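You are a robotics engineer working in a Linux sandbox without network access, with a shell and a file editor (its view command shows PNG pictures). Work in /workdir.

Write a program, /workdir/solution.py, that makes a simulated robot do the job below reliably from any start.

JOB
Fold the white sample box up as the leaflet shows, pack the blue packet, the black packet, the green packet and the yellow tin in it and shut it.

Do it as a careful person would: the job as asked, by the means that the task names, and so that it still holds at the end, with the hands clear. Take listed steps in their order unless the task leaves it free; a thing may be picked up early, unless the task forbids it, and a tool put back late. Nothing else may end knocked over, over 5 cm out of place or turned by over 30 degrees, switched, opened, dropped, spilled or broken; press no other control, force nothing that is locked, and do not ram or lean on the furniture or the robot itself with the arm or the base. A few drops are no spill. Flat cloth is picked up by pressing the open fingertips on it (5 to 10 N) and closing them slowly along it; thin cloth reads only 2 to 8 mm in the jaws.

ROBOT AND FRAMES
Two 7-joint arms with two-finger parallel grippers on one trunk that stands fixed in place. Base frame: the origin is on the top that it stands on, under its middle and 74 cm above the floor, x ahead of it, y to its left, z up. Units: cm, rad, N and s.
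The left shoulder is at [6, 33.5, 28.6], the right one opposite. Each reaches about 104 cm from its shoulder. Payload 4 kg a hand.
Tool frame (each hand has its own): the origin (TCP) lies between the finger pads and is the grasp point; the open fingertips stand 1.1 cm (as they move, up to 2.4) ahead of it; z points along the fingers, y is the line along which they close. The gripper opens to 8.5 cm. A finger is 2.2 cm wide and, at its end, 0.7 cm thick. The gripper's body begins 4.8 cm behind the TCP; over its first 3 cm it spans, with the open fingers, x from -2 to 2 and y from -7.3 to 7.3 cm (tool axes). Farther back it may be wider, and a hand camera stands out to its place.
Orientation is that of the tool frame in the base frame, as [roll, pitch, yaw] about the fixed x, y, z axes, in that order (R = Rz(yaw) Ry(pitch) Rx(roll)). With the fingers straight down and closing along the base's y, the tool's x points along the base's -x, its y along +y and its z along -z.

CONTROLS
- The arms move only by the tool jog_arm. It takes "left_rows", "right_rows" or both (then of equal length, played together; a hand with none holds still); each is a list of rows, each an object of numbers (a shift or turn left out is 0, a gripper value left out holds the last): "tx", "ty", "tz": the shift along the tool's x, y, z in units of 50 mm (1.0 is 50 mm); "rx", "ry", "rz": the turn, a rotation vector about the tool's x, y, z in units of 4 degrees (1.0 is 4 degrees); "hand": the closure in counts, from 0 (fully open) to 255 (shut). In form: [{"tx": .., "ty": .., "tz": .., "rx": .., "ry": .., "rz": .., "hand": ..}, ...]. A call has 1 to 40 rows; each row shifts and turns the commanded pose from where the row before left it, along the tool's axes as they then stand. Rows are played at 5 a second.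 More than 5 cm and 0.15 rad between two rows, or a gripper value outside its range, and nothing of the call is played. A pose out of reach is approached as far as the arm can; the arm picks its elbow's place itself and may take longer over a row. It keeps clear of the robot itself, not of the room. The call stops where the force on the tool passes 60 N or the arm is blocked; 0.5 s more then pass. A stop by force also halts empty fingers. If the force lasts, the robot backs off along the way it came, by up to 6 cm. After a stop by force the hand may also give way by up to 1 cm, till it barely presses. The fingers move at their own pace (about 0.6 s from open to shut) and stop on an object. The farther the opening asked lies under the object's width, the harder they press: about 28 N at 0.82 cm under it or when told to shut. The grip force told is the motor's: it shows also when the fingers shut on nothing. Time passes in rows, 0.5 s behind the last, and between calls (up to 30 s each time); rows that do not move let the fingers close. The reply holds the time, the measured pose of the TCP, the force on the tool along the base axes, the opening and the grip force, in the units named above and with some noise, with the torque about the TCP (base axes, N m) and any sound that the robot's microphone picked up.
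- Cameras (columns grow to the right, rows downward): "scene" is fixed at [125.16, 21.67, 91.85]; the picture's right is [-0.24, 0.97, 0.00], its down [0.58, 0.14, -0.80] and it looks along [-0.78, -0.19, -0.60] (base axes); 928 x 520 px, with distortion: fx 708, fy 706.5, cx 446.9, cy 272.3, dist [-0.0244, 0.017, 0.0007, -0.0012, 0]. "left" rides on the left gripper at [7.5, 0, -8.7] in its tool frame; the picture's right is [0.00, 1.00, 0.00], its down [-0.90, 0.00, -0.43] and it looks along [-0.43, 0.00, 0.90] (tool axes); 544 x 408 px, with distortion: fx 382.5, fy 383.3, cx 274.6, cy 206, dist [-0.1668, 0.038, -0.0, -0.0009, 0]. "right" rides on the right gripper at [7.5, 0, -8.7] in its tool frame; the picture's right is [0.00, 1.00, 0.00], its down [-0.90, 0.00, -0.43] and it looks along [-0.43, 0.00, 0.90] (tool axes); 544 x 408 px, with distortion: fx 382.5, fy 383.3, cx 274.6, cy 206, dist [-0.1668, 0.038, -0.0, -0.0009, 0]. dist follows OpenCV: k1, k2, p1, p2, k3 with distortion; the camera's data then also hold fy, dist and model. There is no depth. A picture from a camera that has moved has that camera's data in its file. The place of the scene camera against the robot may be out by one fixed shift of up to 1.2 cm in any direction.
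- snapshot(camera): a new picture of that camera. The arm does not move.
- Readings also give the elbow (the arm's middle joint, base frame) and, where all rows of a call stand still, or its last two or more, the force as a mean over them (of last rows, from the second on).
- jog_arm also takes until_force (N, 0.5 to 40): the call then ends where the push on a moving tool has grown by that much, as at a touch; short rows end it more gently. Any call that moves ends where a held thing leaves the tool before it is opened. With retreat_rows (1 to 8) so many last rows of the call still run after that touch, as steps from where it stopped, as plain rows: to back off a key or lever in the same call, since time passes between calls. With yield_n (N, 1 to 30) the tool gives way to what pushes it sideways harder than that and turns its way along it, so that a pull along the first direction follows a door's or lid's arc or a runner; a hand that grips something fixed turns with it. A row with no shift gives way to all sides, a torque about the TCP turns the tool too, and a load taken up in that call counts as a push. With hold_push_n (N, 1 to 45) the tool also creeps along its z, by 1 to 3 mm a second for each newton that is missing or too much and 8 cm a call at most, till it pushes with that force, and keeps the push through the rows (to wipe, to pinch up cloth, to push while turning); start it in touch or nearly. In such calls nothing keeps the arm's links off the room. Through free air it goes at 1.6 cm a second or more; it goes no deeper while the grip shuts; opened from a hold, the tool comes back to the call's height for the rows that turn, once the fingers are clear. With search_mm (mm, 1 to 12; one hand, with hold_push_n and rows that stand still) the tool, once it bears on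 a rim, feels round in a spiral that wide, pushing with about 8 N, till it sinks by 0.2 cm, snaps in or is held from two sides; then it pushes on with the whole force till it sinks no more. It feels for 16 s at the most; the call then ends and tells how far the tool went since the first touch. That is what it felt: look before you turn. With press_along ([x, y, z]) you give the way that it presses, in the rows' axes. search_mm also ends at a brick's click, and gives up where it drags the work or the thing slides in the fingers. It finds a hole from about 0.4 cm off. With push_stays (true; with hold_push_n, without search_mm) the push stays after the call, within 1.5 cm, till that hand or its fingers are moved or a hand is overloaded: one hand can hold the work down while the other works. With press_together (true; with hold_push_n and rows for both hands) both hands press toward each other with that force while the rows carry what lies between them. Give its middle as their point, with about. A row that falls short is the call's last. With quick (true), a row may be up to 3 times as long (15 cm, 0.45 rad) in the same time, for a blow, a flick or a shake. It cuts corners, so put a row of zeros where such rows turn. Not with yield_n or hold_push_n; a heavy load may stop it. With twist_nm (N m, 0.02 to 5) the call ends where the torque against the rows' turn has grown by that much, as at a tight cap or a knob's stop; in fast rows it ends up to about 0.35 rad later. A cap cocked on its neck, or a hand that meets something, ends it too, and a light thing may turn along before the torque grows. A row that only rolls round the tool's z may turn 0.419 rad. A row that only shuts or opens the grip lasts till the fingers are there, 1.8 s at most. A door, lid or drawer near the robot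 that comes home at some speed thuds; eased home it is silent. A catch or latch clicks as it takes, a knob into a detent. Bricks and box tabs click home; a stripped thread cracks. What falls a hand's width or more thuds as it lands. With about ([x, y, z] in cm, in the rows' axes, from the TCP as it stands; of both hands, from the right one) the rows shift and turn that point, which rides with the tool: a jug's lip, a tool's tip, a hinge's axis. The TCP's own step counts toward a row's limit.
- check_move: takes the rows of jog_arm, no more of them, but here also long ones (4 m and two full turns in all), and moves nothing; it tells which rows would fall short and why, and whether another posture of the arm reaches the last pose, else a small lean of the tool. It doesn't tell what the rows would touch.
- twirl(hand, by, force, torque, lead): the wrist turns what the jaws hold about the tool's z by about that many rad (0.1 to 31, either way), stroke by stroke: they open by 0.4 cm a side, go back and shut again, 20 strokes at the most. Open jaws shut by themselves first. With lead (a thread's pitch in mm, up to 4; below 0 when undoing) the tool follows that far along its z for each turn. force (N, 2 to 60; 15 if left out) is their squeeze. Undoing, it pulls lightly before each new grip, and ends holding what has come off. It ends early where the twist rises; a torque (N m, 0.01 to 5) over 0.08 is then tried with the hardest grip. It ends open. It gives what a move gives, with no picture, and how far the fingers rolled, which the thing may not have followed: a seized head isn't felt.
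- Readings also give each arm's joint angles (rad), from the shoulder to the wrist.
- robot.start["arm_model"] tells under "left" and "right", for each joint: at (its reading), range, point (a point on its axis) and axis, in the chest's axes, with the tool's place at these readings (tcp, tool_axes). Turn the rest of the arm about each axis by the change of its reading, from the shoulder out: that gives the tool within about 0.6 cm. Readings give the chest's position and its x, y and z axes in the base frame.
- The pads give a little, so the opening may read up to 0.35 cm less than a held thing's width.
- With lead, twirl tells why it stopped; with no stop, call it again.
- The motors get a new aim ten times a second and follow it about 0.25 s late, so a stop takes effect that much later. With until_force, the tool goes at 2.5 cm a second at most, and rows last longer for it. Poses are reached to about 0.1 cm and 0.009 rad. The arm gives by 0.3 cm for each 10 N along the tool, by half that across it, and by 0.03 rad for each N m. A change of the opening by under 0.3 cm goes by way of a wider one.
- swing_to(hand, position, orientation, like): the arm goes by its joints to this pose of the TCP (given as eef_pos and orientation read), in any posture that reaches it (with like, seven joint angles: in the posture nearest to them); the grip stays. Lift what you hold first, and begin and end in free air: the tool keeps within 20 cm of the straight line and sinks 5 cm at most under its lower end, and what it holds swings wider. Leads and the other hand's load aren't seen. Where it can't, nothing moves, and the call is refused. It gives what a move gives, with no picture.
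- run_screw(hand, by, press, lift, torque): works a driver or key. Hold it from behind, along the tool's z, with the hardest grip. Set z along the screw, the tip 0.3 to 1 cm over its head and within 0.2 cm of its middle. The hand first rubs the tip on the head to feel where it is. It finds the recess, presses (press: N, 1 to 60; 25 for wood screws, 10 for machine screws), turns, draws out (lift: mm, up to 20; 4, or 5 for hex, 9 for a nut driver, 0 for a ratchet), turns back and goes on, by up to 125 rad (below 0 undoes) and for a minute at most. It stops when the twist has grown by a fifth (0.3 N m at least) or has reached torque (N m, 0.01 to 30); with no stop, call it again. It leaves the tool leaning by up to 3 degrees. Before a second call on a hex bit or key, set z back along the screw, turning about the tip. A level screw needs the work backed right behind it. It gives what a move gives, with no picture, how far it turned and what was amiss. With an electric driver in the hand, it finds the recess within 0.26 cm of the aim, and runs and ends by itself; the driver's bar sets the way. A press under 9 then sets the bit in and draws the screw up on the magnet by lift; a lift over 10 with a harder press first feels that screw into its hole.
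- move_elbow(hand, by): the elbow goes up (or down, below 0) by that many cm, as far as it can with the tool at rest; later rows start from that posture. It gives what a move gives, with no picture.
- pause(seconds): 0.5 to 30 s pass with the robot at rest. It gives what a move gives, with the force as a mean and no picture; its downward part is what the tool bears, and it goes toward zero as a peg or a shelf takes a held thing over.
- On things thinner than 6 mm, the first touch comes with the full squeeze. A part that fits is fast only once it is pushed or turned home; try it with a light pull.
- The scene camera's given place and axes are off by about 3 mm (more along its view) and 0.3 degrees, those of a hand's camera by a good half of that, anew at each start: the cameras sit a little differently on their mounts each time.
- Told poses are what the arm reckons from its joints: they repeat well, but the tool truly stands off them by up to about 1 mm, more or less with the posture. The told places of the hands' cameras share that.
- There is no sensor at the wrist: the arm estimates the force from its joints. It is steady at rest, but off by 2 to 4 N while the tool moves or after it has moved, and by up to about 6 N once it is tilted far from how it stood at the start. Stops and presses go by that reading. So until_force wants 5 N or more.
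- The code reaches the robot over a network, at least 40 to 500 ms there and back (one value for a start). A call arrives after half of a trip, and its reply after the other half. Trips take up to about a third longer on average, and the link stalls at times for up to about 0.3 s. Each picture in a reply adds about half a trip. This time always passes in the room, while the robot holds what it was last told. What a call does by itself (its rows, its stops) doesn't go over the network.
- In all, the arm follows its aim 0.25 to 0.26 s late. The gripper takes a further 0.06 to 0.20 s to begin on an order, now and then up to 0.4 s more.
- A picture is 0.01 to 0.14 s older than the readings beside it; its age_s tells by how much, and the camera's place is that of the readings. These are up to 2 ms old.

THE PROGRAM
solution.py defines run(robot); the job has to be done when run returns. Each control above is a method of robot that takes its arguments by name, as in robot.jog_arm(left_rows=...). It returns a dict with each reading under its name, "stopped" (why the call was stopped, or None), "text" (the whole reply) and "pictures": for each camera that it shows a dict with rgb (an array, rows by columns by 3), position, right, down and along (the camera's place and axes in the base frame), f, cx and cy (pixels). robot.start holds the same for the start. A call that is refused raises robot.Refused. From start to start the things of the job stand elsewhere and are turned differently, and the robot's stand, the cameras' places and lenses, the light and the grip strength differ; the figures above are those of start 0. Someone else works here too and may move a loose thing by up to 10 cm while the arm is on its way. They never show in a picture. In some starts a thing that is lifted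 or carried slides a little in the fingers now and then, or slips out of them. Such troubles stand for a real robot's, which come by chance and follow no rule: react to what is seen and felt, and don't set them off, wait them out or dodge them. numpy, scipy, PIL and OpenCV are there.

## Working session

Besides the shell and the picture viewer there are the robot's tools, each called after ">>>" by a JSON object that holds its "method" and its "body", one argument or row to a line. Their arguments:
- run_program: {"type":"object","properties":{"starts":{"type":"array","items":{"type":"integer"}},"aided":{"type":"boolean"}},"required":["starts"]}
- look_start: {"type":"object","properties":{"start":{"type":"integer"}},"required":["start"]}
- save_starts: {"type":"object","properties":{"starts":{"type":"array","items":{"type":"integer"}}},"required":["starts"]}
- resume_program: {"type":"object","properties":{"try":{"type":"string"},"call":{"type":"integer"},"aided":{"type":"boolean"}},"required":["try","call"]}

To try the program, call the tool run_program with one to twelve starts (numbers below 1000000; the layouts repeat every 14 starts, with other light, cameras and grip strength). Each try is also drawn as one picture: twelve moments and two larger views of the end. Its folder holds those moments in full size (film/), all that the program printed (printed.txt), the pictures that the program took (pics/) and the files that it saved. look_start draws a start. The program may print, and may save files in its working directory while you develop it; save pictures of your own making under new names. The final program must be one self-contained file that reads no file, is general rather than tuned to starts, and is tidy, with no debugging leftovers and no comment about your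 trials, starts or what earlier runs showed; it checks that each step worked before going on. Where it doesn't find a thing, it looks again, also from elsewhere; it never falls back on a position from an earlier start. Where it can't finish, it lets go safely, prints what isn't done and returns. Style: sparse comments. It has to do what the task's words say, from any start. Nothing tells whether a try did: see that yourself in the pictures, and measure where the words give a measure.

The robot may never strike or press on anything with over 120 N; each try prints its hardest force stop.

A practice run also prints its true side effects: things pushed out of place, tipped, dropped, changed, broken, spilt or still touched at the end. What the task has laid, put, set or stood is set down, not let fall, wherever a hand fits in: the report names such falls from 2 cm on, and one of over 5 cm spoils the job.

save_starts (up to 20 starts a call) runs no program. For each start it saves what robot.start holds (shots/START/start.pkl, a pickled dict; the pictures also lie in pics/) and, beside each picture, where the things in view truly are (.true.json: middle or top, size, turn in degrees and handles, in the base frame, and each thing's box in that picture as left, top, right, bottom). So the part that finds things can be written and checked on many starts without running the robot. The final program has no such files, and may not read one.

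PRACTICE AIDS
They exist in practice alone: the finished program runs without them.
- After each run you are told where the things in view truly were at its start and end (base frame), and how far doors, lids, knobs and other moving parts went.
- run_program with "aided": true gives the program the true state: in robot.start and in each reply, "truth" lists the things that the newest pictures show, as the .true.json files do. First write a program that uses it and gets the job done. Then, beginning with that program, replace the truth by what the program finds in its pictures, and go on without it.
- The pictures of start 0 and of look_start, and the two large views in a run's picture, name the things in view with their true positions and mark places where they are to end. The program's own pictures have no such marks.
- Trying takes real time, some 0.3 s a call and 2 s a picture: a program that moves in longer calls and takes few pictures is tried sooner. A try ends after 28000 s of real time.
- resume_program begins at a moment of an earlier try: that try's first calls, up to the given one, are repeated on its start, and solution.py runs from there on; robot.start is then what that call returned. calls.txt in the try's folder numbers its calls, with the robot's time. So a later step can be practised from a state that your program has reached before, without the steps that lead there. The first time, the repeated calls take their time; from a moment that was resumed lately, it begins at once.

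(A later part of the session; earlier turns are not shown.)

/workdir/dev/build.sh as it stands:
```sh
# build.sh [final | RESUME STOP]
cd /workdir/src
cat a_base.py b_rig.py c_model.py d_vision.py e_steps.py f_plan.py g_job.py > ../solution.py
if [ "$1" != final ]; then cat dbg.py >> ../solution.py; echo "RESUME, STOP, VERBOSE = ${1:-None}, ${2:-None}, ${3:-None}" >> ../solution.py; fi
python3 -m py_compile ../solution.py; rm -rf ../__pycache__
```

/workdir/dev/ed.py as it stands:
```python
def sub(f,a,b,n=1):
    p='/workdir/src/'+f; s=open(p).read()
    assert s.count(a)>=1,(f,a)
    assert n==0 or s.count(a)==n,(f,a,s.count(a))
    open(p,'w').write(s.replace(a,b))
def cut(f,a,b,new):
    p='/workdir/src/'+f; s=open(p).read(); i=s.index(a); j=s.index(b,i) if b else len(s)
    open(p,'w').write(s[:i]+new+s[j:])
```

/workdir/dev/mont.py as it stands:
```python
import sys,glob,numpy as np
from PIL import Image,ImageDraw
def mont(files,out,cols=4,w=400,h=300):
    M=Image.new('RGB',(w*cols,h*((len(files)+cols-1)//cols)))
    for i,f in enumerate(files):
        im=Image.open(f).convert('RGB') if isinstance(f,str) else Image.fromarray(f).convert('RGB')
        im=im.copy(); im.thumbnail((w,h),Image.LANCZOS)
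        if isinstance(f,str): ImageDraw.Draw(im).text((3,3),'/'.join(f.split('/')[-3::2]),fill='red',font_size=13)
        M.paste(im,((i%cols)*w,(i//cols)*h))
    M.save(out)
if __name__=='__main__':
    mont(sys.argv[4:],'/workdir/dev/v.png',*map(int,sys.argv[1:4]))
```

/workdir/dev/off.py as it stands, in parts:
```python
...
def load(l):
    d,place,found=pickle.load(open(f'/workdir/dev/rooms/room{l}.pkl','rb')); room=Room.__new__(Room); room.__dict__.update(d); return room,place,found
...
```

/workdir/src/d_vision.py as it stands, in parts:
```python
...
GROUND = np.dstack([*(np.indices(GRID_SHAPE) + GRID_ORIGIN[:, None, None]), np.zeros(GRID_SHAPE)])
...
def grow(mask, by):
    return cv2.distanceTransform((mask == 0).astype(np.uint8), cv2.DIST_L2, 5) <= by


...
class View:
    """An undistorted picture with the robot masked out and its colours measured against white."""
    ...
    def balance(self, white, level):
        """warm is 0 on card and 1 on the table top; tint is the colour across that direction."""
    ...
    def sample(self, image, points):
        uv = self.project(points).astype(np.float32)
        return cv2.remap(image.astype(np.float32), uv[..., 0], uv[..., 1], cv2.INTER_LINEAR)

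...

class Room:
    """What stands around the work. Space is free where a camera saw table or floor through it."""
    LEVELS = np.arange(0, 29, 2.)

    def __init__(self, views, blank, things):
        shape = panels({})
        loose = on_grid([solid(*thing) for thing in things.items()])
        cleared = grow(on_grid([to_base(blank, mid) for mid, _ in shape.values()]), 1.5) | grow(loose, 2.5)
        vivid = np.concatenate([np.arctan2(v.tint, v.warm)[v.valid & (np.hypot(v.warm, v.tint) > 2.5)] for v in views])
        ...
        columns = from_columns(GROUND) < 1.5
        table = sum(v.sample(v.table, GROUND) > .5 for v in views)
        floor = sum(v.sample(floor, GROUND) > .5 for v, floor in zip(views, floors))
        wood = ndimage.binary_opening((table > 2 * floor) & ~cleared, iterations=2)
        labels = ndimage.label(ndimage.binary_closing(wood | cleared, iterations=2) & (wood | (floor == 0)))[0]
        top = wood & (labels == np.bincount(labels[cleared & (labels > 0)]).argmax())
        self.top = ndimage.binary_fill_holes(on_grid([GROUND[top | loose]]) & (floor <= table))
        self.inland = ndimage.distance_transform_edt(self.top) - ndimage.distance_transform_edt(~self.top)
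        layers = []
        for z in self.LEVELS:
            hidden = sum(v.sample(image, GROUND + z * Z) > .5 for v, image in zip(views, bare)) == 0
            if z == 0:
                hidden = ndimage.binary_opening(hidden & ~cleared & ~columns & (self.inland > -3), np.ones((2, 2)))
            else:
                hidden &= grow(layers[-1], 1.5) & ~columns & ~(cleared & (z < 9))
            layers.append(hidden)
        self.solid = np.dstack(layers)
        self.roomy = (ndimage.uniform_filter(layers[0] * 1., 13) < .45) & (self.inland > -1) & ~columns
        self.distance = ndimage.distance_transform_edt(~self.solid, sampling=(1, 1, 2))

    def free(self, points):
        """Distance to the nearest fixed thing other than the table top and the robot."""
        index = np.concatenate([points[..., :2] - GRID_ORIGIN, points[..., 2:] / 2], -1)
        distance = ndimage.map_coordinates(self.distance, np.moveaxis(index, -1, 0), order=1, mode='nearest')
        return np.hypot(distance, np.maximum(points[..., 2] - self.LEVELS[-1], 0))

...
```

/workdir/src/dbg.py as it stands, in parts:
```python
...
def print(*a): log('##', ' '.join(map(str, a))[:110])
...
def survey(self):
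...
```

```bash
cd /workdir/dev; cat > t43.py <<'EOF'
src=open('/workdir/src/d_vision.py').read()
exec(open('off.py').read())
import glob,os
k=src[src.index('class Room'):]
k=k.replace("        layers = []\n","        layers = []; self.bare, self.cleared, self.columns = bare, cleared, columns\n")
exec(k)
fs=sorted(glob.glob('../runs/06[19]*/survey.pkl'))+sorted(glob.glob('../runs/058*/survey.pkl'))
for f in fs:
    run=f.split('/')[2]; n=int(run.split('start')[1])
    raws,place,things,whites=pickle.load(open(f,'rb')); vs=[]
    for raw in raws:
        v=View(*raw); v.balance(*whites[v.camera]); vs.append(v)
    room=Room(vs,place,things)
    out=[]
    for z in (0,.8):
        P=GROUND+z*Z
        hid=sum(v.sample(im,P)>.5 for v,im in zip(vs,room.bare))==0
        cnt=sum(v.sample(v.valid,P)>.5 for v in vs)
        c=hid&~room.cleared&~room.columns&(room.inland>0)&(room.free(GROUND)>1.5)
        out.append('z%.1f '%z+' '.join('(%d,%d:%d)'%(*GROUND[i,j,:2],cnt[i,j]) for i,j in zip(*np.nonzero(c))))
    print(run,n%14,' || '.join(out),flush=True)
EOF
time python3 t43.py
```

```text
061_start154 0 z0.0 (-11,2:6) (-7,-1:6) (-7,0:5) (-7,1:5) || z0.8 (-27,21:3) (-19,-49:3) (-18,-51:3) (-12,1:6) (-10,2:6) (-7,-1:6) (-7,0:5) (-7,1:5)
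061_start155 1 z0.0 (-18,17:2) (-10,-1:4) (-10,0:4) (-6,4:6) (7,-50:6) (7,-49:6) (30,-68:4) (31,-73:5) (31,-72:4) (31,-71:4) (31,-70:4) (31,-69:4) (31,-68:4) || z0.8 (-10,0:4) (-6,4:6) (-3,-57:4) (-3,-56:4) (-3,-55:3) (-3,-47:4) (-3,-46:4) (-3,-45:4) (-3,-44:4) (-3,-43:4) (-3,-42:4) (6,-67:3) (7,-49:6) (31,-73:4) (31,-72:4) (31,-71:4) (31,-70:4) (31,-69:4) (31,-68:4)
061_start156 2 z0.0 (4,-40:5) (43,-34:9) || z0.8 (4,-40:5) (36,-80:2) (37,-80:2) (38,-80:3) (43,-34:9) (48,-73:3) (49,-73:3)
061_start157 3 z0.0 (43,-34:8) || z0.8 (-1,-54:2) (43,-34:8) (43,-33:8)
061_start158 4 z0.0 (-5,33:3) || z0.8 (-25,16:1) (-17,0:2) (-17,1:1) (-7,-1:5) (-6,4:5) (-5,33:2) (-1,-33:8) (-1,-32:8)
061_start159 5 z0.0  || z0.8 (-25,16:2) (-20,2:2) (-19,2:1)
061_start162 8 z0.0 (-15,-34:3) (-15,-33:3) (-14,-33:3) (0,-50:2) (1,-50:3) || z0.8 (-17,31:2) (-15,-34:3) (-15,-33:3) (-14,-34:3) (-14,-33:3) (-13,-33:3)
061_start164 10 z0.0 (-26,-43:4) (-25,-43:4) (-8,3:4) (-7,3:4) (-6,4:8) || z0.8 (-26,-46:3) (-24,-56:3) (-7,3:4)
061_start165 11 z0.0 (-1,-34:7) (10,-69:2) (11,-68:1) || z0.8 (-1,-34:6) (17,-73:2)
061_start166 12 z0.0  || z0.8 (-3,-59:2) (-3,-58:2) (-3,-57:2) (-3,-56:2) (-3,-55:1)
069_start169 1 z0.0 (-11,1:6) (-10,2:6) (-1,34:5) (18,-61:3) || z0.8 (-10,1:6) (-2,34:5) (-1,34:5)
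069_start171 3 z0.0 (-5,-19:6) (-5,-18:6) (-4,-21:8) (0,-7:8) (1,-7:8) (43,-34:9) || z0.8 (-4,-22:6) (-4,-21:7) (-4,-20:6) (-4,-19:6) (-4,-18:6) (-4,-17:7) (-4,-16:6) (-4,-15:5) (-3,-21:8) (-1,-7:8) (0,-7:8) (1,-7:8) (37,-79:3) (42,-34:9) (43,-35:9) (43,-34:9) (43,-33:9) (48,-73:5) (49,-73:4)
069_start172 4 z0.0 (-23,15:2) (-22,15:2) (-7,-4:6) (-7,-3:6) (-7,-2:5) (-7,-1:5) (-7,0:5) (-6,-4:7) || z0.8 (-19,25:2) (-7,-3:5) (-7,-2:5) (-7,-1:5) (-7,0:5) (-6,-4:6)
069_start173 5 z0.0 (-22,14:2) (-22,15:2) || z0.8 (-25,16:1) (-19,25:2) (-18,1:2)
069_start174 6 z0.0 (-4,6:10) (-3,-38:4) (-3,-37:4) (-2,-37:4) (2,-39:5) (4,-27:8) (43,-45:7) (43,-44:8) (44,-44:7) || z0.8 (-4,6:9) (-3,-44:3) (-3,-43:3) (-3,-42:4) (-3,-41:4) (-3,-40:4) (-3,-38:3) (-3,-37:3) (-2,-38:4) (-2,-37:4) (2,-39:5) (4,-27:8) (6,18:9) (43,-45:7) (43,-44:7) (43,-43:7) (44,-44:7)
069_start175 7 z0.0 (2,-40:5) (2,-39:5) (3,-40:5) (43,-34:9) || z0.8 (2,-39:5) (4,-40:5) (11,-29:8) (43,-35:9) (43,-34:9) (43,-33:9) (63,-77:3)
069_start176 8 z0.0 (-1,34:7) (-1,35:6) || z0.8 (-13,-33:1) (-1,34:7) (-1,35:6)
069_start177 9 z0.0 (-4,-34:5) (-1,-46:3) (0,-46:3) (36,-43:7) (37,-44:6) (37,-43:7) (37,-42:8) (38,-43:7) (43,-34:8) || z0.8 (-4,-34:5) (-1,-46:3) (0,-46:3) (36,-43:7) (37,-44:6) (37,-43:7) (37,-42:8) (38,-43:6) (43,-35:8) (43,-34:8) (54,-73:2) (55,-73:2) (56,-73:2) (57,-73:2) (58,-73:2) (59,-73:2) (60,-73:2)
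069_start179 11 z0.0 (-28,-4:4) (-22,-5:3) (-22,-4:3) (-21,-5:3) (-20,-5:4) (-15,4:4) (-6,-41:3) (13,-54:6) || z0.8 (-28,-4:4) (-27,-4:4) (-27,-3:4) (-22,-5:3) (-21,-5:3) (-20,-5:3) (-15,4:3) (-7,-41:3) (-5,-41:3) (13,-54:6) (14,-54:6)
069_start181 13 z0.0 (-1,-37:4) (0,-37:4) (43,-34:10) || z0.8 (-1,-38:3) (-1,-37:3) (0,-37:4) (36,-79:2) (43,-34:10) (43,-33:10)
058_start140 0 z0.0 (-11,2:5) (-7,-1:5) (-7,0:4) || z0.8 (-12,-38:2) (-11,-38:2) (-11,2:5) (-7,0:4) (-3,-45:2) (-3,-44:2) (-3,-43:1) (-3,-42:3)
058_start141 1 z0.0 (-15,15:5) (-5,-49:4) (-5,-48:3) (-1,34:6) (-1,35:5) (19,-61:2) (19,-60:3) (31,-70:3) || z0.8 (-15,14:5) (-15,15:4) (-14,14:5) (-13,14:5) (-10,10:6) (-9,12:7) (-5,-51:4) (-5,-50:3) (-5,-49:3) (-5,-48:3) (-4,-48:4) (-4,-42:3) (-3,-68:1) (-1,-45:6) (-1,34:6) (-1,35:5) (19,-60:3) (20,-73:2)
058_start144 4 z0.0 (-17,0:2) (-15,0:2) (-14,0:2) (-5,33:3) || z0.8 (-18,15:2) (-17,0:2) (-16,0:2) (-15,0:2) (-14,0:2) (-5,33:3)
058_start145 5 z0.0 (-22,14:2) (-22,15:2) (-21,14:4) (-21,16:2) (-20,14:4) (-19,14:4) || z0.8 (-21,14:4) (-20,14:4) (-19,14:4)
058_start148 8 z0.0 (2,-48:5) || z0.8 (-16,32:5) (-13,-33:2)
058_start150 10 z0.0 (-15,-44:4) (-13,-43:3) (-12,-42:3) (-11,-41:3) (-10,-41:3) (-9,-41:3) (-9,3:6) (-8,3:6) (-7,3:6) (-7,4:6) || z0.8 (-20,-45:4) (-15,-44:4) (-14,-43:4) (-13,-43:4) (-12,-42:3) (-11,-41:3) (-10,-41:3) (-10,2:6) (-9,2:6) (-8,2:6) (-8,3:6) (-7,2:6) (-7,3:6) (-7,4:6) (-6,4:7)
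058_start151 11 z0.0 (-20,-3:4) (-2,-34:6) (-1,-34:6) (-1,-33:8) (10,-68:1) (11,-67:3) (12,-55:5) (12,-54:5) (13,-54:7) || z0.8 (-16,-60:2) (-5,-38:4) (-2,-34:6) (-1,-34:6) (-1,-33:8) (12,-55:5) (12,-54:5) (13,-55:5) (13,-54:5) (14,-54:7) (17,-73:2) (18,-73:2)
058_start152 12 z0.0  || z0.8 (-27,-56:2) (-27,-55:2)
real	1m7.933s
user	1m6.114s
sys	0m2.021s
```

```bash
cd /workdir/src; python3 - <<'EOF'
exec(open('../dev/ed.py').read())
sub('d_vision.py','''            layers.append(hidden)
        self.solid = np.dstack(layers)
''','''            layers.append(hidden)
        close = [(v.sample(v.valid, GROUND + .8 * Z) > .5, v.sample(image, GROUND + .8 * Z) > .5)
                 for v, image in zip(views, bare) if v.camera != 'scene']
        looks, misses = np.sum(close, 0)
        small = (looks > 4) & (misses == 0) & ~grow(layers[0], 2.5) & ~cleared & ~columns & (self.inland > 0)
        self.solid = np.dstack(layers) | grow(small, 1)[..., None] & (self.LEVELS < 3)
        self.small = small
''')
EOF
cd ../dev; cat > t43.py <<'EOF'
exec(open('off.py').read())
import glob,os
fs=sorted(glob.glob('../runs/06[19]*/survey.pkl'))+sorted(glob.glob('../runs/05*/survey.pkl'))
for f in fs:
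    run=f.split('/')[2]; n=int(run.split('start')[1])
    raws,place,things,whites=pickle.load(open(f,'rb')); vs=[]
    for raw in raws:
        v=View(*raw); v.balance(*whites[v.camera]); vs.append(v)
    room=Room(vs,place,things)
    print(run,n%14,' '.join('(%d,%d)'%(*GROUND[i,j,:2],) for i,j in zip(*np.nonzero(room.small)) if GROUND[i,j,0]>3),flush=True)
EOF
time python3 t43.py
```

```text
061_start154 0 
061_start155 1 
061_start156 2 (43,-34)
061_start157 3 (43,-35) (43,-34) (43,-33)
061_start158 4 
061_start159 5 
061_start162 8 
061_start164 10 
061_start165 11 
061_start166 12 
069_start169 1 
069_start171 3 (42,-34) (43,-35) (43,-34) (43,-33)
069_start172 4 
069_start173 5 
069_start174 6 (4,-25) (4,-24) (4,-23) (5,-26) (5,-25) (5,-24) (5,-23) (5,-22) (5,-21) (6,-26) (6,-25) (6,-24) (6,-23) (6,-22) (7,-26) (7,-25) (7,-24) (7,-23) (7,-22) (42,-44) (43,-45) (43,-44) (43,-43) (44,-44)
069_start175 7 (4,9) (43,-35) (43,-34) (43,-33)
069_start176 8 
069_start177 9 (4,-22) (5,-22) (6,-22) (7,-23) (8,-23) (36,-43) (37,-44) (37,-43) (37,-42) (38,-43) (43,-35) (43,-34)
069_start179 11 
069_start181 13 (43,-35) (43,-34) (43,-33) (44,-34)
051_start11 11 (13,-53)
051_start112 0 
051_start113 1 
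051_start116 4 
051_start117 5 
051_start12 12 
051_start120 8 
051_start122 10 
051_start123 11 
051_start124 12 
058_start140 0 
058_start141 1 
058_start144 4 
058_start145 5 
058_start148 8 
058_start150 10 
058_start151 11 (13,-53) (14,-54)
058_start152 12 
real	1m28.114s
user	1m24.048s
sys	0m2.510s
```

```bash
cd /workdir/src; python3 - <<'EOF'
exec(open('../dev/ed.py').read())
sub('d_vision.py','''        self.small = small
''','')
EOF
sh ../dev/build.sh; tail -1 ../solution.py; cat ../dev/brief.sh
```

```text
RESUME, STOP, VERBOSE = None, None, None
# brief.sh [run number]: anomalies with the step they came in
cd /workdir/runs; date; n=${1:-$(ls -d */ | tail -1 | cut -c1-3)}
for d in ${n}_*/; do echo "== $d"; python3 - $d <<'PY'
import sys,re
L=open(sys.argv[1]+'log.txt').read().split('\n'); step=''; shown=None; n={}
for l in L:
    if l.startswith('['):
        step=l; k=l.split()[3]; n[k]=n.get(k,0)+1; continue
    odd = l.startswith(('##','END','Trace','  File','    ')) and not l.startswith('      ') and 'click, click' not in l or l.startswith(('   hover','   found','   press')) or re.match(r'^[A-Za-z]+Error',l)
    m=re.search(r'bears ([-\d.]+)',l); odd = odd or m and float(m[1])<.55
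    m=re.search(r'err \[ *([-\d.]+) +([-\d.]+) *\] ([-\d.]+) m([\d.]+)',l); odd = odd or m and (max(abs(float(m[1])),abs(float(m[2])))>.55 or abs(float(m[3]))>2 or float(m[4])<.88)
    if odd:
        if shown is not step and not l.startswith(('END','## The box is')): print(step[:130]); shown=step
        print(l[:150])
print(n, step[:18])
PY
done
```

>>> {"method": "run_program", "body": {
  "starts": [184,185,188,189,191,195,186,182,194,192],
  "aided": true
}}

```text
start 184: the program ran to its end; ended at 1111 s after 409 calls; force stops 0; side effects: none; picture: runs/074_start184/film.png
truly, at the start (base frame, cm): white sample box middle [53.2, 14.3, 0.2], turned -175.0 degrees; blue packet middle [46.5, 48.9, 1.0], turned 28.0 degrees; white sample box inside top [53.2, 14.1, 0.3], turned -175.0 degrees; black packet middle [48.5, 38.6, 0.9], turned 121.0 degrees; green packet middle [58.2, 46.3, 1.0], turned 162.0 degrees; yellow tin middle [58.8, 56.2, 0.9], turned -67.0 degrees; white sample box right back ear middle [42.9, 3.2, 0.2], turned to 0.0 degrees (shut 90.0, open 0.0); leaflet middle [20.0, -5.5, 13.3], turned 94.0 degrees; white sample box right side middle [42.0, 13.4, 0.2], turned to -0.0 degrees (shut 90.0, open 0.0); white sample box right lid wing middle [44.7, -6.7, 0.2], turned to 0.0 degrees (shut 90.0, open 0.0); white sample box back wall middle [54.0, 4.1, 0.2], turned to -0.0 degrees (shut 90.0, open 0.0); white sample box right front ear middle [41.2, 23.6, 0.2], turned to -0.0 degrees (shut 90.0, open 0.0); white sample box lid middle [54.8, -5.6, 0.2], turned to -0.0 degrees (shut 90.0, open 0.0); white sample box front wall middle [52.3, 24.5, 0.2], turned to -0.0 degrees (shut 90.0, open 0.0); white sample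 box wall top middle [52.1, 27.4, 0.2], turned to -0.0 degrees (shut 90.0, open 0.0); white sample box lid flap middle [55.6, -14.8, 0.2], turned to 0.0 degrees (shut 90.0, open 0.0)
truly, at the end (base frame, cm): yellow tin middle [57.7, -7.8, 1.2], turned -161.0 degrees; black nozzle holder middle [37.0, -43.0, 2.6], turned -90.0 degrees; red suction cup middle [43.0, -34.0, 0.9], turned -90.0 degrees; green seal ring middle [49.0, -43.0, 1.5], turned -90.0 degrees; seal rest middle [49.0, -43.0, 0.8], turned 90.0 degrees; grey end plate middle [41.0, -64.0, 1.8], turned 90.0 degrees
truly, parts that move: white sample box right back ear turns from 90 (shut) to 0 (open) degrees: 0 at the start, -27.9 to 152.1 on the way, 89.6 at the end; white sample box right side turns from 90 (shut) to 0 (open) degrees: -0 at the start, -0 to 146.9 on the way, 89.3 at the end; white sample box right lid wing turns from 90 (shut) to 0 (open) degrees: 0 at the start, 0 to 165.1 on the way, 92.9 at the end; white sample box back wall turns from 90 (shut) to 0 (open) degrees: -0 at the start, -0.3 to 90.5 on the way, 90 at the end; white sample box right front ear turns from 90 (shut) to 0 (open) degrees: -0 at the start, -27.9 to 151.8 on the way, 89.6 at the end; white sample box lid turns from 90 (shut) to 0 (open) degrees: -0 at the start, -0.4 to 90.8 on the way, 90.8 at the end; white sample box front wall turns from 90 (shut) to 0 (open) degrees: -0 at the start, -0.1 to 91.1 on the way, 89.5 at the end; white sample box wall top turns from 90 (shut) to 0 (open) degrees: -0 at the start, -0 to 85.6 on the way, 80.7 at the end

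start 185: the program ran to its end; ended at 1006 s after 359 calls; force stops 0; side effects: none; picture: runs/074_start185/film.png
truly, at the start (base frame, cm): white sample box middle [52.5, 17.0, 0.2], turned 176.0 degrees; blue packet middle [46.6, 55.0, 1.0], turned 81.0 degrees; white sample box inside top [52.5, 16.9, 0.3], turned 176.0 degrees; black packet middle [49.0, 46.0, 0.9], turned 76.0 degrees; green packet middle [37.4, 41.7, 1.0], turned -86.0 degrees; yellow tin middle [57.4, 53.3, 0.9], turned 143.0 degrees; leaflet middle [18.8, 3.8, 13.3], turned 100.0 degrees; white sample box right back ear middle [40.6, 7.8, 0.2], turned to 0.0 degrees (shut 90.0, open 0.0); white sample box right lid wing middle [40.9, -2.4, 0.2], turned to 0.0 degrees (shut 90.0, open 0.0); white sample box lid middle [51.0, -2.8, 0.2], turned to -0.0 degrees (shut 90.0, open 0.0); white sample box back wall middle [51.8, 6.8, 0.2], turned to -0.0 degrees (shut 90.0, open 0.0); white sample box right side middle [41.4, 17.9, 0.2], turned to -0.0 degrees (shut 90.0, open 0.0); white sample box lid flap middle [50.3, -12.0, 0.2], turned to 0.0 degrees (shut 90.0, open 0.0); white sample box inner wall middle [53.8, 33.0, 0.2], turned to -0.0 degrees (shut 90.0, open 0.0); white sample box left lid wing middle [61.1, -3.9, 0.2], turned to 0.0 degrees (shut 90.0, open 0.0); white sample box right front ear middle [42.2, 28.1, 0.2], turned to -0.0 degrees (shut 90.0, open 0.0)
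truly, at the end (base frame, cm): white sample box middle [55.3, 3.3, 0.2], turned 176.0 degrees; black nozzle holder middle [37.0, -43.0, 2.6], turned -90.0 degrees; red suction cup middle [43.0, -34.0, 0.9], turned -90.0 degrees; green seal ring middle [49.0, -43.0, 1.5], turned -90.0 degrees; seal rest middle [49.0, -43.0, 0.8], turned 90.0 degrees; grey end plate middle [41.0, -64.0, 1.8], turned 90.0 degrees
truly, parts that move: white sample box right back ear turns from 90 (shut) to 0 (open) degrees: 0 at the start, -27.7 to 152.9 on the way, 89.6 at the end; white sample box right lid wing turns from 90 (shut) to 0 (open) degrees: 0 at the start, 0 to 167.7 on the way, 94.7 at the end; white sample box lid turns from 90 (shut) to 0 (open) degrees: -0 at the start, -0.3 to 91.3 on the way, 91.3 at the end; white sample box back wall turns from 90 (shut) to 0 (open) degrees: -0 at the start, -0.1 to 90.5 on the way, 89.6 at the end; white sample box right side turns from 90 (shut) to 0 (open) degrees: -0 at the start, -0 to 146.2 on the way, 89.3 at the end; white sample box lid flap turns from 90 (shut) to 0 (open) degrees: 0 at the start, 0 to 115.6 on the way, 88.8 at the end; white sample box inner wall turns from 90 (shut) to 0 (open) degrees: -0 at the start, -0 to 121.4 on the way, 94.6 at the end; white sample box left lid wing turns from 90 (shut) to 0 (open) degrees: 0 at the start, 0 to 172 on the way, 97.3 at the end

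start 188: the program ran to its end; ended at 940 s after 362 calls; force stops 0; side effects: none; picture: runs/074_start188/film.png
truly, at the start (base frame, cm): white sample box middle [51.4, 2.6, 0.2], turned -157.0 degrees; blue packet middle [55.5, 30.8, 1.0], turned 26.0 degrees; white sample box inside top [51.5, 2.4, 0.3], turned -157.0 degrees; black packet middle [55.7, 39.6, 0.9], turned 57.0 degrees; green packet middle [41.2, 34.3, 1.0], turned 163.0 degrees; yellow tin middle [31.4, 30.2, 0.9], turned -103.0 degrees; leaflet middle [18.5, -4.0, 13.3], turned 88.0 degrees; white sample box right side middle [41.1, -1.8, 0.2], turned to -0.0 degrees (shut 90.0, open 0.0); white sample box right front ear middle [37.1, 7.6, 0.2], turned to -0.0 degrees (shut 90.0, open 0.0); white sample box right back ear middle [45.1, -11.2, 0.2], turned to 0.0 degrees (shut 90.0, open 0.0); white sample box front wall middle [47.4, 12.0, 0.2], turned to -0.0 degrees (shut 90.0, open 0.0); white sample box wall top middle [46.3, 14.6, 0.2], turned to -0.0 degrees (shut 90.0, open 0.0); white sample box inner wall middle [45.2, 17.3, 0.2], turned to -0.0 degrees (shut 90.0, open 0.0); white sample box back wall middle [55.4, -6.8, 0.2], turned to -0.0 degrees (shut 90.0, open 0.0); white sample box right lid wing middle [50.0, -20.0, 0.2], turned to 0.0 degrees (shut 90.0, open 0.0); white sample box left front ear middle [57.7, 16.4, 0.2], turned to -0.0 degrees (shut 90.0, open 0.0)
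truly, at the end (base frame, cm): green packet middle [53.2, 2.0, 1.3], turned -96.0 degrees; yellow tin middle [58.0, -6.1, 1.2], turned 129.0 degrees; red suction cup middle [43.0, -44.0, 0.9], turned -90.0 degrees; black nozzle holder middle [37.0, -53.0, 2.6], turned -90.0 degrees; green seal ring middle [49.0, -53.0, 1.5], turned -90.0 degrees; seal rest middle [49.0, -53.0, 0.8], turned 90.0 degrees
truly, parts that move: white sample box right side turns from 90 (shut) to 0 (open) degrees: -0 at the start, -0 to 146.5 on the way, 89.3 at the end; white sample box right front ear turns from 90 (shut) to 0 (open) degrees: -0 at the start, -27.9 to 153.3 on the way, 89.6 at the end; white sample box right back ear turns from 90 (shut) to 0 (open) degrees: 0 at the start, -27.9 to 155.3 on the way, 89.6 at the end; white sample box front wall turns from 90 (shut) to 0 (open) degrees: -0 at the start, -0.1 to 90.7 on the way, 89.5 at the end; white sample box wall top turns from 90 (shut) to 0 (open) degrees: -0 at the start, -0.1 to 89.4 on the way, 84.8 at the end; white sample box inner wall turns from 90 (shut) to 0 (open) degrees: -0 at the start, -0 to 121.9 on the way, 94.3 at the end; white sample box back wall turns from 90 (shut) to 0 (open) degrees: -0 at the start, -0.3 to 90.5 on the way, 90 at the end; white sample box right lid wing turns from 90 (shut) to 0 (open) degrees: 0 at the start, 0 to 168.2 on the way, 94.3 at the end

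start 189: the program ran to its end; ended at 984 s after 374 calls; force stops 0; side effects: none; picture: runs/074_start189/film.png
truly, at the start (base frame, cm): white sample box middle [52.2, 13.5, 0.2], turned 177.0 degrees; blue packet middle [45.0, 42.5, 1.0], turned 176.0 degrees; white sample box inside top [52.2, 13.3, 0.3], turned 177.0 degrees; black packet middle [42.9, 56.3, 0.9], turned 22.0 degrees; green packet middle [53.5, 51.1, 1.0], turned 156.0 degrees; yellow tin middle [61.8, 44.5, 0.9], turned -1.0 degrees; white sample box right back ear middle [40.5, 3.9, 0.2], turned to 0.0 degrees (shut 90.0, open 0.0); white sample box right lid wing middle [41.1, -6.2, 0.2], turned to 0.0 degrees (shut 90.0, open 0.0); leaflet middle [16.5, -5.2, 13.3], turned 90.0 degrees; white sample box right side middle [41.0, 14.0, 0.2], turned to -0.0 degrees (shut 90.0, open 0.0); white sample box back wall middle [51.7, 3.3, 0.2], turned to -0.0 degrees (shut 90.0, open 0.0); white sample box lid middle [51.2, -6.4, 0.2], turned to -0.0 degrees (shut 90.0, open 0.0); white sample box lid flap middle [50.8, -15.6, 0.2], turned to 0.0 degrees (shut 90.0, open 0.0); white sample box right front ear middle [41.5, 24.3, 0.2], turned to -0.0 degrees (shut 90.0, open 0.0); white sample box left lid wing middle [61.4, -7.2, 0.2], turned to 0.0 degrees (shut 90.0, open 0.0); white sample box left back ear middle [62.9, 2.8, 0.2], turned to 0.0 degrees (shut 90.0, open 0.0)
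truly, at the end (base frame, cm): white sample box middle [56.8, -0.4, 0.2], turned 168.0 degrees; blue packet middle [60.3, 1.0, 1.3], turned -102.0 degrees; white sample box inside top [56.8, -0.6, 0.3], turned 168.0 degrees; black packet middle [52.7, -2.9, 1.2], turned -102.0 degrees; green packet middle [54.5, 3.2, 1.3], turned -101.0 degrees; yellow tin middle [58.5, -5.0, 1.2], turned -103.0 degrees; black nozzle holder middle [37.0, -43.0, 2.6], turned -90.0 degrees; red suction cup middle [43.0, -34.0, 0.9], turned -90.0 degrees; green seal ring middle [49.0, -43.0, 1.5], turned -90.0 degrees; seal rest middle [49.0, -43.0, 0.8], turned 90.0 degrees; grey end plate middle [41.0, -64.0, 1.8], turned 90.0 degrees
truly, parts that move: white sample box right back ear turns from 90 (shut) to 0 (open) degrees: 0 at the start, -27.9 to 154.2 on the way, 89.6 at the end; white sample box right lid wing turns from 90 (shut) to 0 (open) degrees: 0 at the start, 0 to 168.2 on the way, 94.2 at the end; white sample box right side turns from 90 (shut) to 0 (open) degrees: -0 at the start, -0 to 146.7 on the way, 89.2 at the end; white sample box back wall turns from 90 (shut) to 0 (open) degrees: -0 at the start, -0.2 to 90.5 on the way, 90 at the end; white sample box lid turns from 90 (shut) to 0 (open) degrees: -0 at the start, -0.3 to 90.3 on the way, 90.3 at the end; white sample box lid flap turns from 90 (shut) to 0 (open) degrees: 0 at the start, 0 to 113.8 on the way, 89.9 at the end; white sample box right front ear turns from 90 (shut) to 0 (open) degrees: -0 at the start, -27.9 to 154.7 on the way, 89.6 at the end; white sample box left lid wing turns from 90 (shut) to 0 (open) degrees: 0 at the start, 0 to 171.4 on the way, 96.6 at the end

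start 191: the program ran to its end; ended at 1140 s after 397 calls; force stops 0; side effects: none; picture: runs/074_start191/film.png
truly, at the start (base frame, cm): white sample box middle [50.6, 11.6, 0.2], turned 160.0 degrees; blue packet middle [59.4, 45.3, 1.0], turned -92.0 degrees; white sample box inside top [50.6, 11.4, 0.3], turned 160.0 degrees; black packet middle [52.9, 36.4, 0.9], turned 36.0 degrees; green packet middle [32.2, 41.6, 1.0], turned -13.0 degrees; yellow tin middle [50.1, 53.6, 0.9], turned -165.0 degrees; white sample box right back ear middle [36.7, 5.8, 0.2], turned to 0.0 degrees (shut 90.0, open 0.0); leaflet middle [19.9, -4.7, 13.3], turned 92.0 degrees; white sample box right side middle [40.1, 15.4, 0.2], turned to -0.0 degrees (shut 90.0, open 0.0); white sample box right lid wing middle [34.2, -4.1, 0.2], turned to 0.0 degrees (shut 90.0, open 0.0); white sample box back wall middle [47.2, 2.0, 0.2], turned to -0.0 degrees (shut 90.0, open 0.0); white sample box lid middle [43.9, -7.2, 0.2], turned to -0.0 degrees (shut 90.0, open 0.0); white sample box right front ear middle [43.5, 25.0, 0.2], turned to -0.0 degrees (shut 90.0, open 0.0); white sample box left back ear middle [57.7, -1.8, 0.2], turned to 0.0 degrees (shut 90.0, open 0.0); white sample box front wall middle [54.1, 21.2, 0.2], turned to -0.0 degrees (shut 90.0, open 0.0); white sample box lid flap middle [40.8, -15.9, 0.2], turned to 0.0 degrees (shut 90.0, open 0.0)
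truly, at the end (base frame, cm): white sample box middle [51.1, 17.6, 0.2], turned -169.0 degrees; black nozzle holder middle [37.0, -43.0, 2.6], turned -90.0 degrees; white sample box wall top middle [49.8, 24.8, 5.3], turned to 81.6 degrees (shut 90.0, open 0.0); red suction cup middle [43.0, -34.0, 0.9], turned -90.0 degrees; green seal ring middle [49.0, -43.0, 1.5], turned -90.0 degrees; seal rest middle [49.0, -43.0, 0.8], turned 90.0 degrees; white sample box front wall middle [49.7, 25.1, 2.7], turned to 89.5 degrees (shut 90.0, open 0.0); white sample box inner wall middle [49.8, 24.4, 2.8], turned to 97.6 degrees (shut 90.0, open 0.0); white sample box lid flap middle [49.9, 24.1, 3.0], turned to 89.5 degrees (shut 90.0, open 0.0); white sample box left front ear middle [55.4, 25.8, 2.7], turned to 89.6 degrees (shut 90.0, open 0.0); white sample box lid middle [51.2, 17.1, 5.2], turned to 90.7 degrees (shut 90.0, open 0.0); white sample box right side middle [42.6, 16.0, 2.7], turned to 89.3 degrees (shut 90.0, open 0.0); grey end plate middle [41.0, -64.0, 1.8], turned 90.0 degrees; white sample box left lid wing middle [59.0, 18.8, 3.2], turned to 97.6 degrees (shut 90.0, open 0.0)
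truly, parts that move: white sample box right back ear turns from 90 (shut) to 0 (open) degrees: 0 at the start, -24.8 to 153.9 on the way, 89.6 at the end; white sample box right side turns from 90 (shut) to 0 (open) degrees: -0 at the start, -0 to 145.2 on the way, 89.3 at the end; white sample box right lid wing turns from 90 (shut) to 0 (open) degrees: 0 at the start, 0 to 167.9 on the way, 95.1 at the end; white sample box back wall turns from 90 (shut) to 0 (open) degrees: -0 at the start, -0.5 to 90.5 on the way, 90 at the end; white sample box lid turns from 90 (shut) to 0 (open) degrees: -0 at the start, -0.4 to 90.7 on the way, 90.7 at the end; white sample box right front ear turns from 90 (shut) to 0 (open) degrees: -0 at the start, -24.9 to 154.5 on the way, 89.6 at the end; white sample box left back ear turns from 90 (shut) to 0 (open) degrees: 0 at the start, -26.8 to 154.1 on the way, 89.6 at the end; white sample box front wall turns from 90 (shut) to 0 (open) degrees: -0 at the start, -0.1 to 90.6 on the way, 89.5 at the end

start 195: the program ran to its end; ended at 1036 s after 361 calls; force stops 0; side effects: none; picture: runs/074_start195/film.png
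truly, at the start (base frame, cm): white sample box middle [47.9, 13.3, 0.2], turned -173.0 degrees; blue packet middle [37.2, 46.2, 1.0], turned -60.0 degrees; white sample box inside top [48.0, 13.1, 0.3], turned -173.0 degrees; black packet middle [45.3, 37.4, 0.9], turned -130.0 degrees; green packet middle [55.3, 44.1, 1.0], turned 177.0 degrees; yellow tin middle [57.2, 52.9, 0.9], turned -38.0 degrees; white sample box right back ear middle [38.1, 1.8, 0.2], turned to 0.0 degrees (shut 90.0, open 0.0); leaflet middle [17.4, 0.6, 13.3], turned 92.0 degrees; white sample box right side middle [36.8, 11.9, 0.2], turned to -0.0 degrees (shut 90.0, open 0.0); white sample box right lid wing middle [40.3, -8.1, 0.2], turned to 0.0 degrees (shut 90.0, open 0.0); white sample box back wall middle [49.2, 3.1, 0.2], turned to -0.0 degrees (shut 90.0, open 0.0); white sample box lid middle [50.4, -6.5, 0.2], turned to -0.0 degrees (shut 90.0, open 0.0); white sample box right front ear middle [35.6, 22.1, 0.2], turned to -0.0 degrees (shut 90.0, open 0.0); white sample box lid flap middle [51.5, -15.7, 0.2], turned to 0.0 degrees (shut 90.0, open 0.0); white sample box left back ear middle [60.3, 4.5, 0.2], turned to 0.0 degrees (shut 90.0, open 0.0); white sample box front wall middle [46.7, 23.4, 0.2], turned to -0.0 degrees (shut 90.0, open 0.0)
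truly, at the end (base frame, cm): white sample box middle [54.2, 1.5, 0.2], turned 178.0 degrees; black nozzle holder middle [37.0, -43.0, 2.6], turned -90.0 degrees; red suction cup middle [43.0, -34.0, 0.9], turned -90.0 degrees; green seal ring middle [49.0, -43.0, 1.5], turned -90.0 degrees; seal rest middle [49.0, -43.0, 0.8], turned 90.0 degrees; grey end plate middle [41.0, -64.0, 1.8], turned 90.0 degrees
truly, parts that move: white sample box right back ear turns from 90 (shut) to 0 (open) degrees: 0 at the start, -27.9 to 155.1 on the way, 89.6 at the end; white sample box right side turns from 90 (shut) to 0 (open) degrees: -0 at the start, -0 to 146.8 on the way, 89.2 at the end; white sample box right lid wing turns from 90 (shut) to 0 (open) degrees: 0 at the start, 0 to 167.1 on the way, 94.5 at the end; white sample box back wall turns from 90 (shut) to 0 (open) degrees: -0 at the start, -0.3 to 90.5 on the way, 89.6 at the end; white sample box lid turns from 90 (shut) to 0 (open) degrees: -0 at the start, -0.3 to 90.3 on the way, 90.3 at the end; white sample box right front ear turns from 90 (shut) to 0 (open) degrees: -0 at the start, -27.9 to 153.5 on the way, 89.6 at the end; white sample box lid flap turns from 90 (shut) to 0 (open) degrees: 0 at the start, 0 to 115.2 on the way, 89.8 at the end; white sample box left back ear turns from 90 (shut) to 0 (open) degrees: 0 at the start, -27.9 to 153.5 on the way, 89.6 at the end

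start 186: the program ran to its end; ended at 1359 s after 478 calls; force stops 0; side effects: none; picture: runs/074_start186/film.png
truly, at the start (base frame, cm): white sample box middle [23.4, -28.4, 0.2], turned 43.0 degrees; blue packet middle [43.9, -49.1, 1.0], turned -65.0 degrees; white sample box inside top [23.3, -28.2, 0.3], turned 43.0 degrees; black packet middle [36.5, -51.3, 0.9], turned -43.0 degrees; green packet middle [45.0, -19.1, 1.0], turned 74.0 degrees; yellow tin middle [25.6, -57.4, 0.9], turned 0.0 degrees; leaflet middle [27.0, 8.3, 13.3], turned -55.0 degrees; white sample box right side middle [31.6, -20.7, 0.2], turned to -0.0 degrees (shut 90.0, open 0.0); white sample box right front ear middle [38.6, -28.1, 0.2], turned to -0.0 degrees (shut 90.0, open 0.0); white sample box right lid wing middle [16.9, -6.7, 0.2], turned to 0.0 degrees (shut 90.0, open 0.0); white sample box left front ear middle [22.3, -43.5, 0.2], turned to -0.0 degrees (shut 90.0, open 0.0); white sample box back wall middle [16.4, -20.9, 0.2], turned to -0.0 degrees (shut 90.0, open 0.0)
truly, at the end (base frame, cm): white sample box middle [31.8, -33.5, 0.2], turned -137.0 degrees; white sample box inside top [31.9, -33.6, 0.3], turned -137.0 degrees; white sample box lid middle [32.1, -33.8, 5.2], turned to 90.5 degrees (shut 90.0, open 0.0); white sample box back wall middle [37.0, -39.1, 2.7], turned to 90.0 degrees (shut 90.0, open 0.0); white sample box left back ear middle [41.1, -34.9, 2.7], turned to 89.6 degrees (shut 90.0, open 0.0); white sample box left lid wing middle [37.8, -28.1, 3.2], turned to 95.4 degrees (shut 90.0, open 0.0); white sample box wall top middle [26.8, -28.1, 5.3], turned to 84.4 degrees (shut 90.0, open 0.0);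 white sample box right lid wing middle [26.1, -39.1, 3.2], turned to 94.9 degrees (shut 90.0, open 0.0); white sample box left side middle [38.2, -27.5, 2.7], turned to 89.3 degrees (shut 90.0, open 0.0); white sample box right side middle [25.5, -39.4, 2.7], turned to 89.3 degrees (shut 90.0, open 0.0); white sample box lid flap middle [27.3, -28.6, 3.0], turned to 89.6 degrees (shut 90.0, open 0.0); white sample box inner wall middle [27.1, -28.4, 2.8], turned to 94.7 degrees (shut 90.0, open 0.0); white sample box front wall middle [26.6, -27.8, 2.7], turned to 89.5 degrees (shut 90.0, open 0.0); white sample box left front ear middle [31.0, -24.2, 2.7], turned to 89.6 degrees (shut 90.0, open 0.0)
truly, parts that move: white sample box right side turns from 90 (shut) to 0 (open) degrees: -0 at the start, -0 to 146.7 on the way, 89.3 at the end; white sample box right front ear turns from 90 (shut) to 0 (open) degrees: -0 at the start, -27.9 to 157.2 on the way, 89.6 at the end; white sample box right lid wing turns from 90 (shut) to 0 (open) degrees: 0 at the start, 0 to 169.4 on the way, 94.9 at the end; white sample box left front ear turns from 90 (shut) to 0 (open) degrees: -0 at the start, -27.9 to 153.7 on the way, 89.6 at the end; white sample box back wall turns from 90 (shut) to 0 (open) degrees: -0 at the start, -0.7 to 90.5 on the way, 90 at the end; white sample box inner wall turns from 90 (shut) to 0 (open) degrees: -0 at the start, -0 to 100 on the way, 94.7 at the end; white sample box wall top turns from 90 (shut) to 0 (open) degrees: -0 at the start, -0.8 to 87.4 on the way, 84.4 at the end; white sample box front wall turns from 90 (shut) to 0 (open) degrees: -0 at the start, -0.4 to 90.7 on the way, 89.5 at the end

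start 182: the program ran to its end; ended at 1364 s after 419 calls; force stops 0; side effects: none; picture: runs/074_start182/film.png
truly, at the start (base frame, cm): white sample box middle [17.6, -13.6, 0.2], turned 115.0 degrees; blue packet middle [28.2, 15.9, 1.0], turned -103.0 degrees; white sample box inside top [17.4, -13.7, 0.3], turned 115.0 degrees; black packet middle [39.5, 23.4, 0.9], turned 2.0 degrees; green packet middle [36.0, 2.6, 1.0], turned 130.0 degrees; yellow tin middle [47.4, 7.4, 0.9], turned -61.0 degrees; white sample box left front ear middle [31.6, -19.5, 0.2], turned to -0.0 degrees (shut 90.0, open 0.0); white sample box inner wall middle [32.1, -6.9, 0.2], turned to -0.0 degrees (shut 90.0, open 0.0); white sample box wall top middle [29.5, -8.1, 0.2], turned to -0.0 degrees (shut 90.0, open 0.0); white sample box front wall middle [26.9, -9.3, 0.2], turned to -0.0 degrees (shut 90.0, open 0.0); white sample box left side middle [22.3, -23.8, 0.2], turned to 0.0 degrees (shut 90.0, open 0.0); white sample box right front ear middle [22.2, 0.9, 0.2], turned to -0.0 degrees (shut 90.0, open 0.0); white sample box left back ear middle [13.1, -28.1, 0.2], turned to 0.0 degrees (shut 90.0, open 0.0)
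truly, at the end (base frame, cm): white sample box middle [34.5, 11.0, 0.2], turned -58.0 degrees; white sample box left back ear middle [37.5, 19.9, 2.7], turned to 89.6 degrees (shut 90.0, open 0.0); white sample box left lid wing middle [30.4, 17.9, 3.2], turned to 95.5 degrees (shut 90.0, open 0.0); white sample box left side middle [29.8, 18.3, 2.7], turned to 89.3 degrees (shut 90.0, open 0.0); white sample box back wall middle [40.9, 15.1, 2.7], turned to 89.6 degrees (shut 90.0, open 0.0); white sample box lid middle [34.9, 11.3, 5.2], turned to 91.2 degrees (shut 90.0, open 0.0)
truly, parts that move: white sample box left front ear turns from 90 (shut) to 0 (open) degrees: -0 at the start, -27.9 to 154.2 on the way, 89.6 at the end; white sample box inner wall turns from 90 (shut) to 0 (open) degrees: -0 at the start, -0.1 to 121.2 on the way, 101.1 at the end; white sample box wall top turns from 90 (shut) to 0 (open) degrees: -0 at the start, -0.4 to 82.4 on the way, 77.9 at the end; white sample box front wall turns from 90 (shut) to 0 (open) degrees: -0 at the start, -0.1 to 90.6 on the way, 89.6 at the end; white sample box left side turns from 90 (shut) to 0 (open) degrees: 0 at the start, 0 to 146.6 on the way, 89.3 at the end; white sample box right front ear turns from 90 (shut) to 0 (open) degrees: -0 at the start, -27.9 to 154.8 on the way, 89.6 at the end; white sample box left back ear turns from 90 (shut) to 0 (open) degrees: 0 at the start, -27.9 to 154 on the way, 89.6 at the end; white sample box right side turns from 90 (shut) to 0 (open) degrees: -0 at the start, -0 to 146.7 on the way, 89.3 at the end

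start 194: the program ran to its end; ended at 1432 s after 507 calls; force stops 0; side effects: none; picture: runs/074_start194/film.png
truly, at the start (base frame, cm): white sample box middle [10.7, -12.7, 0.2], turned 142.0 degrees; blue packet middle [33.4, -12.9, 1.0], turned -136.0 degrees; white sample box inside top [10.6, -12.8, 0.3], turned 142.0 degrees; black packet middle [12.2, 11.3, 0.9], turned -162.0 degrees; green packet middle [26.6, 7.0, 1.0], turned -69.0 degrees; yellow tin middle [35.1, -2.1, 0.9], turned 135.0 degrees; white sample box inner wall middle [20.5, -0.1, 0.2], turned to -0.0 degrees (shut 90.0, open 0.0); white sample box left front ear middle [25.9, -11.4, 0.2], turned to -0.0 degrees (shut 90.0, open 0.0); white sample box wall top middle [18.8, -2.3, 0.2], turned to -0.0 degrees (shut 90.0, open 0.0); white sample box front wall middle [17.0, -4.6, 0.2], turned to -0.0 degrees (shut 90.0, open 0.0); white sample box left side middle [19.6, -19.5, 0.2], turned to 0.0 degrees (shut 90.0, open 0.0)
truly, at the end (base frame, cm): white sample box middle [37.1, -2.3, 0.2], turned 3.0 degrees; white sample box wall top middle [37.4, -9.7, 5.3], turned to 79.1 degrees (shut 90.0, open 0.0)
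truly, parts that move: white sample box inner wall turns from 90 (shut) to 0 (open) degrees: -0 at the start, -0.1 to 120.9 on the way, 100 at the end; white sample box left front ear turns from 90 (shut) to 0 (open) degrees: -0 at the start, -27.9 to 155.9 on the way, 89.6 at the end; white sample box wall top turns from 90 (shut) to 0 (open) degrees: -0 at the start, -0.1 to 82.8 on the way, 79.1 at the end; white sample box front wall turns from 90 (shut) to 0 (open) degrees: -0 at the start, -0.1 to 90.7 on the way, 89.5 at the end; white sample box left side turns from 90 (shut) to 0 (open) degrees: 0 at the start, 0 to 146.7 on the way, 89.3 at the end; white sample box left back ear turns from 90 (shut) to 0 (open) degrees: 0 at the start, -27.9 to 154.4 on the way, 89.4 at the end; white sample box back wall turns from 90 (shut) to 0 (open) degrees: -0 at the start, -0.7 to 90.5 on the way, 87.5 at the end; white sample box lid turns from 90 (shut) to 0 (open) degrees: -0 at the start, -0.4 to 92.2 on the way, 92.2 at the end

start 192: the program ran to its end; ended at 1152 s after 424 calls; force stops 0; side effects: none; picture: runs/074_start192/film.png
truly, at the start (base frame, cm): white sample box middle [12.2, -15.3, 0.2], turned 145.0 degrees; blue packet middle [39.7, 2.4, 1.0], turned 106.0 degrees; white sample box inside top [12.1, -15.4, 0.3], turned 145.0 degrees; black packet middle [4.0, 10.5, 0.9], turned -104.0 degrees; green packet middle [32.0, 9.2, 1.0], turned 93.0 degrees; yellow tin middle [26.0, 16.2, 0.9], turned 25.0 degrees; white sample box left front ear middle [27.2, -13.4, 0.2], turned to -0.0 degrees (shut 90.0, open 0.0); white sample box left side middle [21.3, -21.8, 0.2], turned to 0.0 degrees (shut 90.0, open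 0.0); white sample box inner wall middle [21.4, -2.2, 0.2], turned to -0.0 degrees (shut 90.0, open 0.0); white sample box left back ear middle [15.4, -30.1, 0.2], turned to 0.0 degrees (shut 90.0, open 0.0)
truly, at the end (base frame, cm): white sample box middle [35.0, 8.4, 0.2], turned -5.0 degrees; white sample box back wall middle [35.6, 16.1, 2.7], turned to 89.9 degrees (shut 90.0, open 0.0)
truly, parts that move: white sample box left front ear turns from 90 (shut) to 0 (open) degrees: -0 at the start, -25.8 to 152.3 on the way, 89.6 at the end; white sample box left side turns from 90 (shut) to 0 (open) degrees: 0 at the start, 0 to 145.6 on the way, 89.2 at the end; white sample box inner wall turns from 90 (shut) to 0 (open) degrees: -0 at the start, -0 to 122.7 on the way, 99.4 at the end; white sample box left back ear turns from 90 (shut) to 0 (open) degrees: 0 at the start, -25.8 to 152.6 on the way, 89.6 at the end; white sample box front wall turns from 90 (shut) to 0 (open) degrees: -0 at the start, -0.1 to 90.7 on the way, 89.5 at the end; white sample box wall top turns from 90 (shut) to 0 (open) degrees: -0 at the start, -0 to 84.2 on the way, 79.6 at the end; white sample box back wall turns from 90 (shut) to 0 (open) degrees: -0 at the start, -0.4 to 90.5 on the way, 89.9 at the end; white sample box right side turns from 90 (shut) to 0 (open) degrees: -0 at the start, -0 to 147.4 on the way, 89.2 at the end
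```

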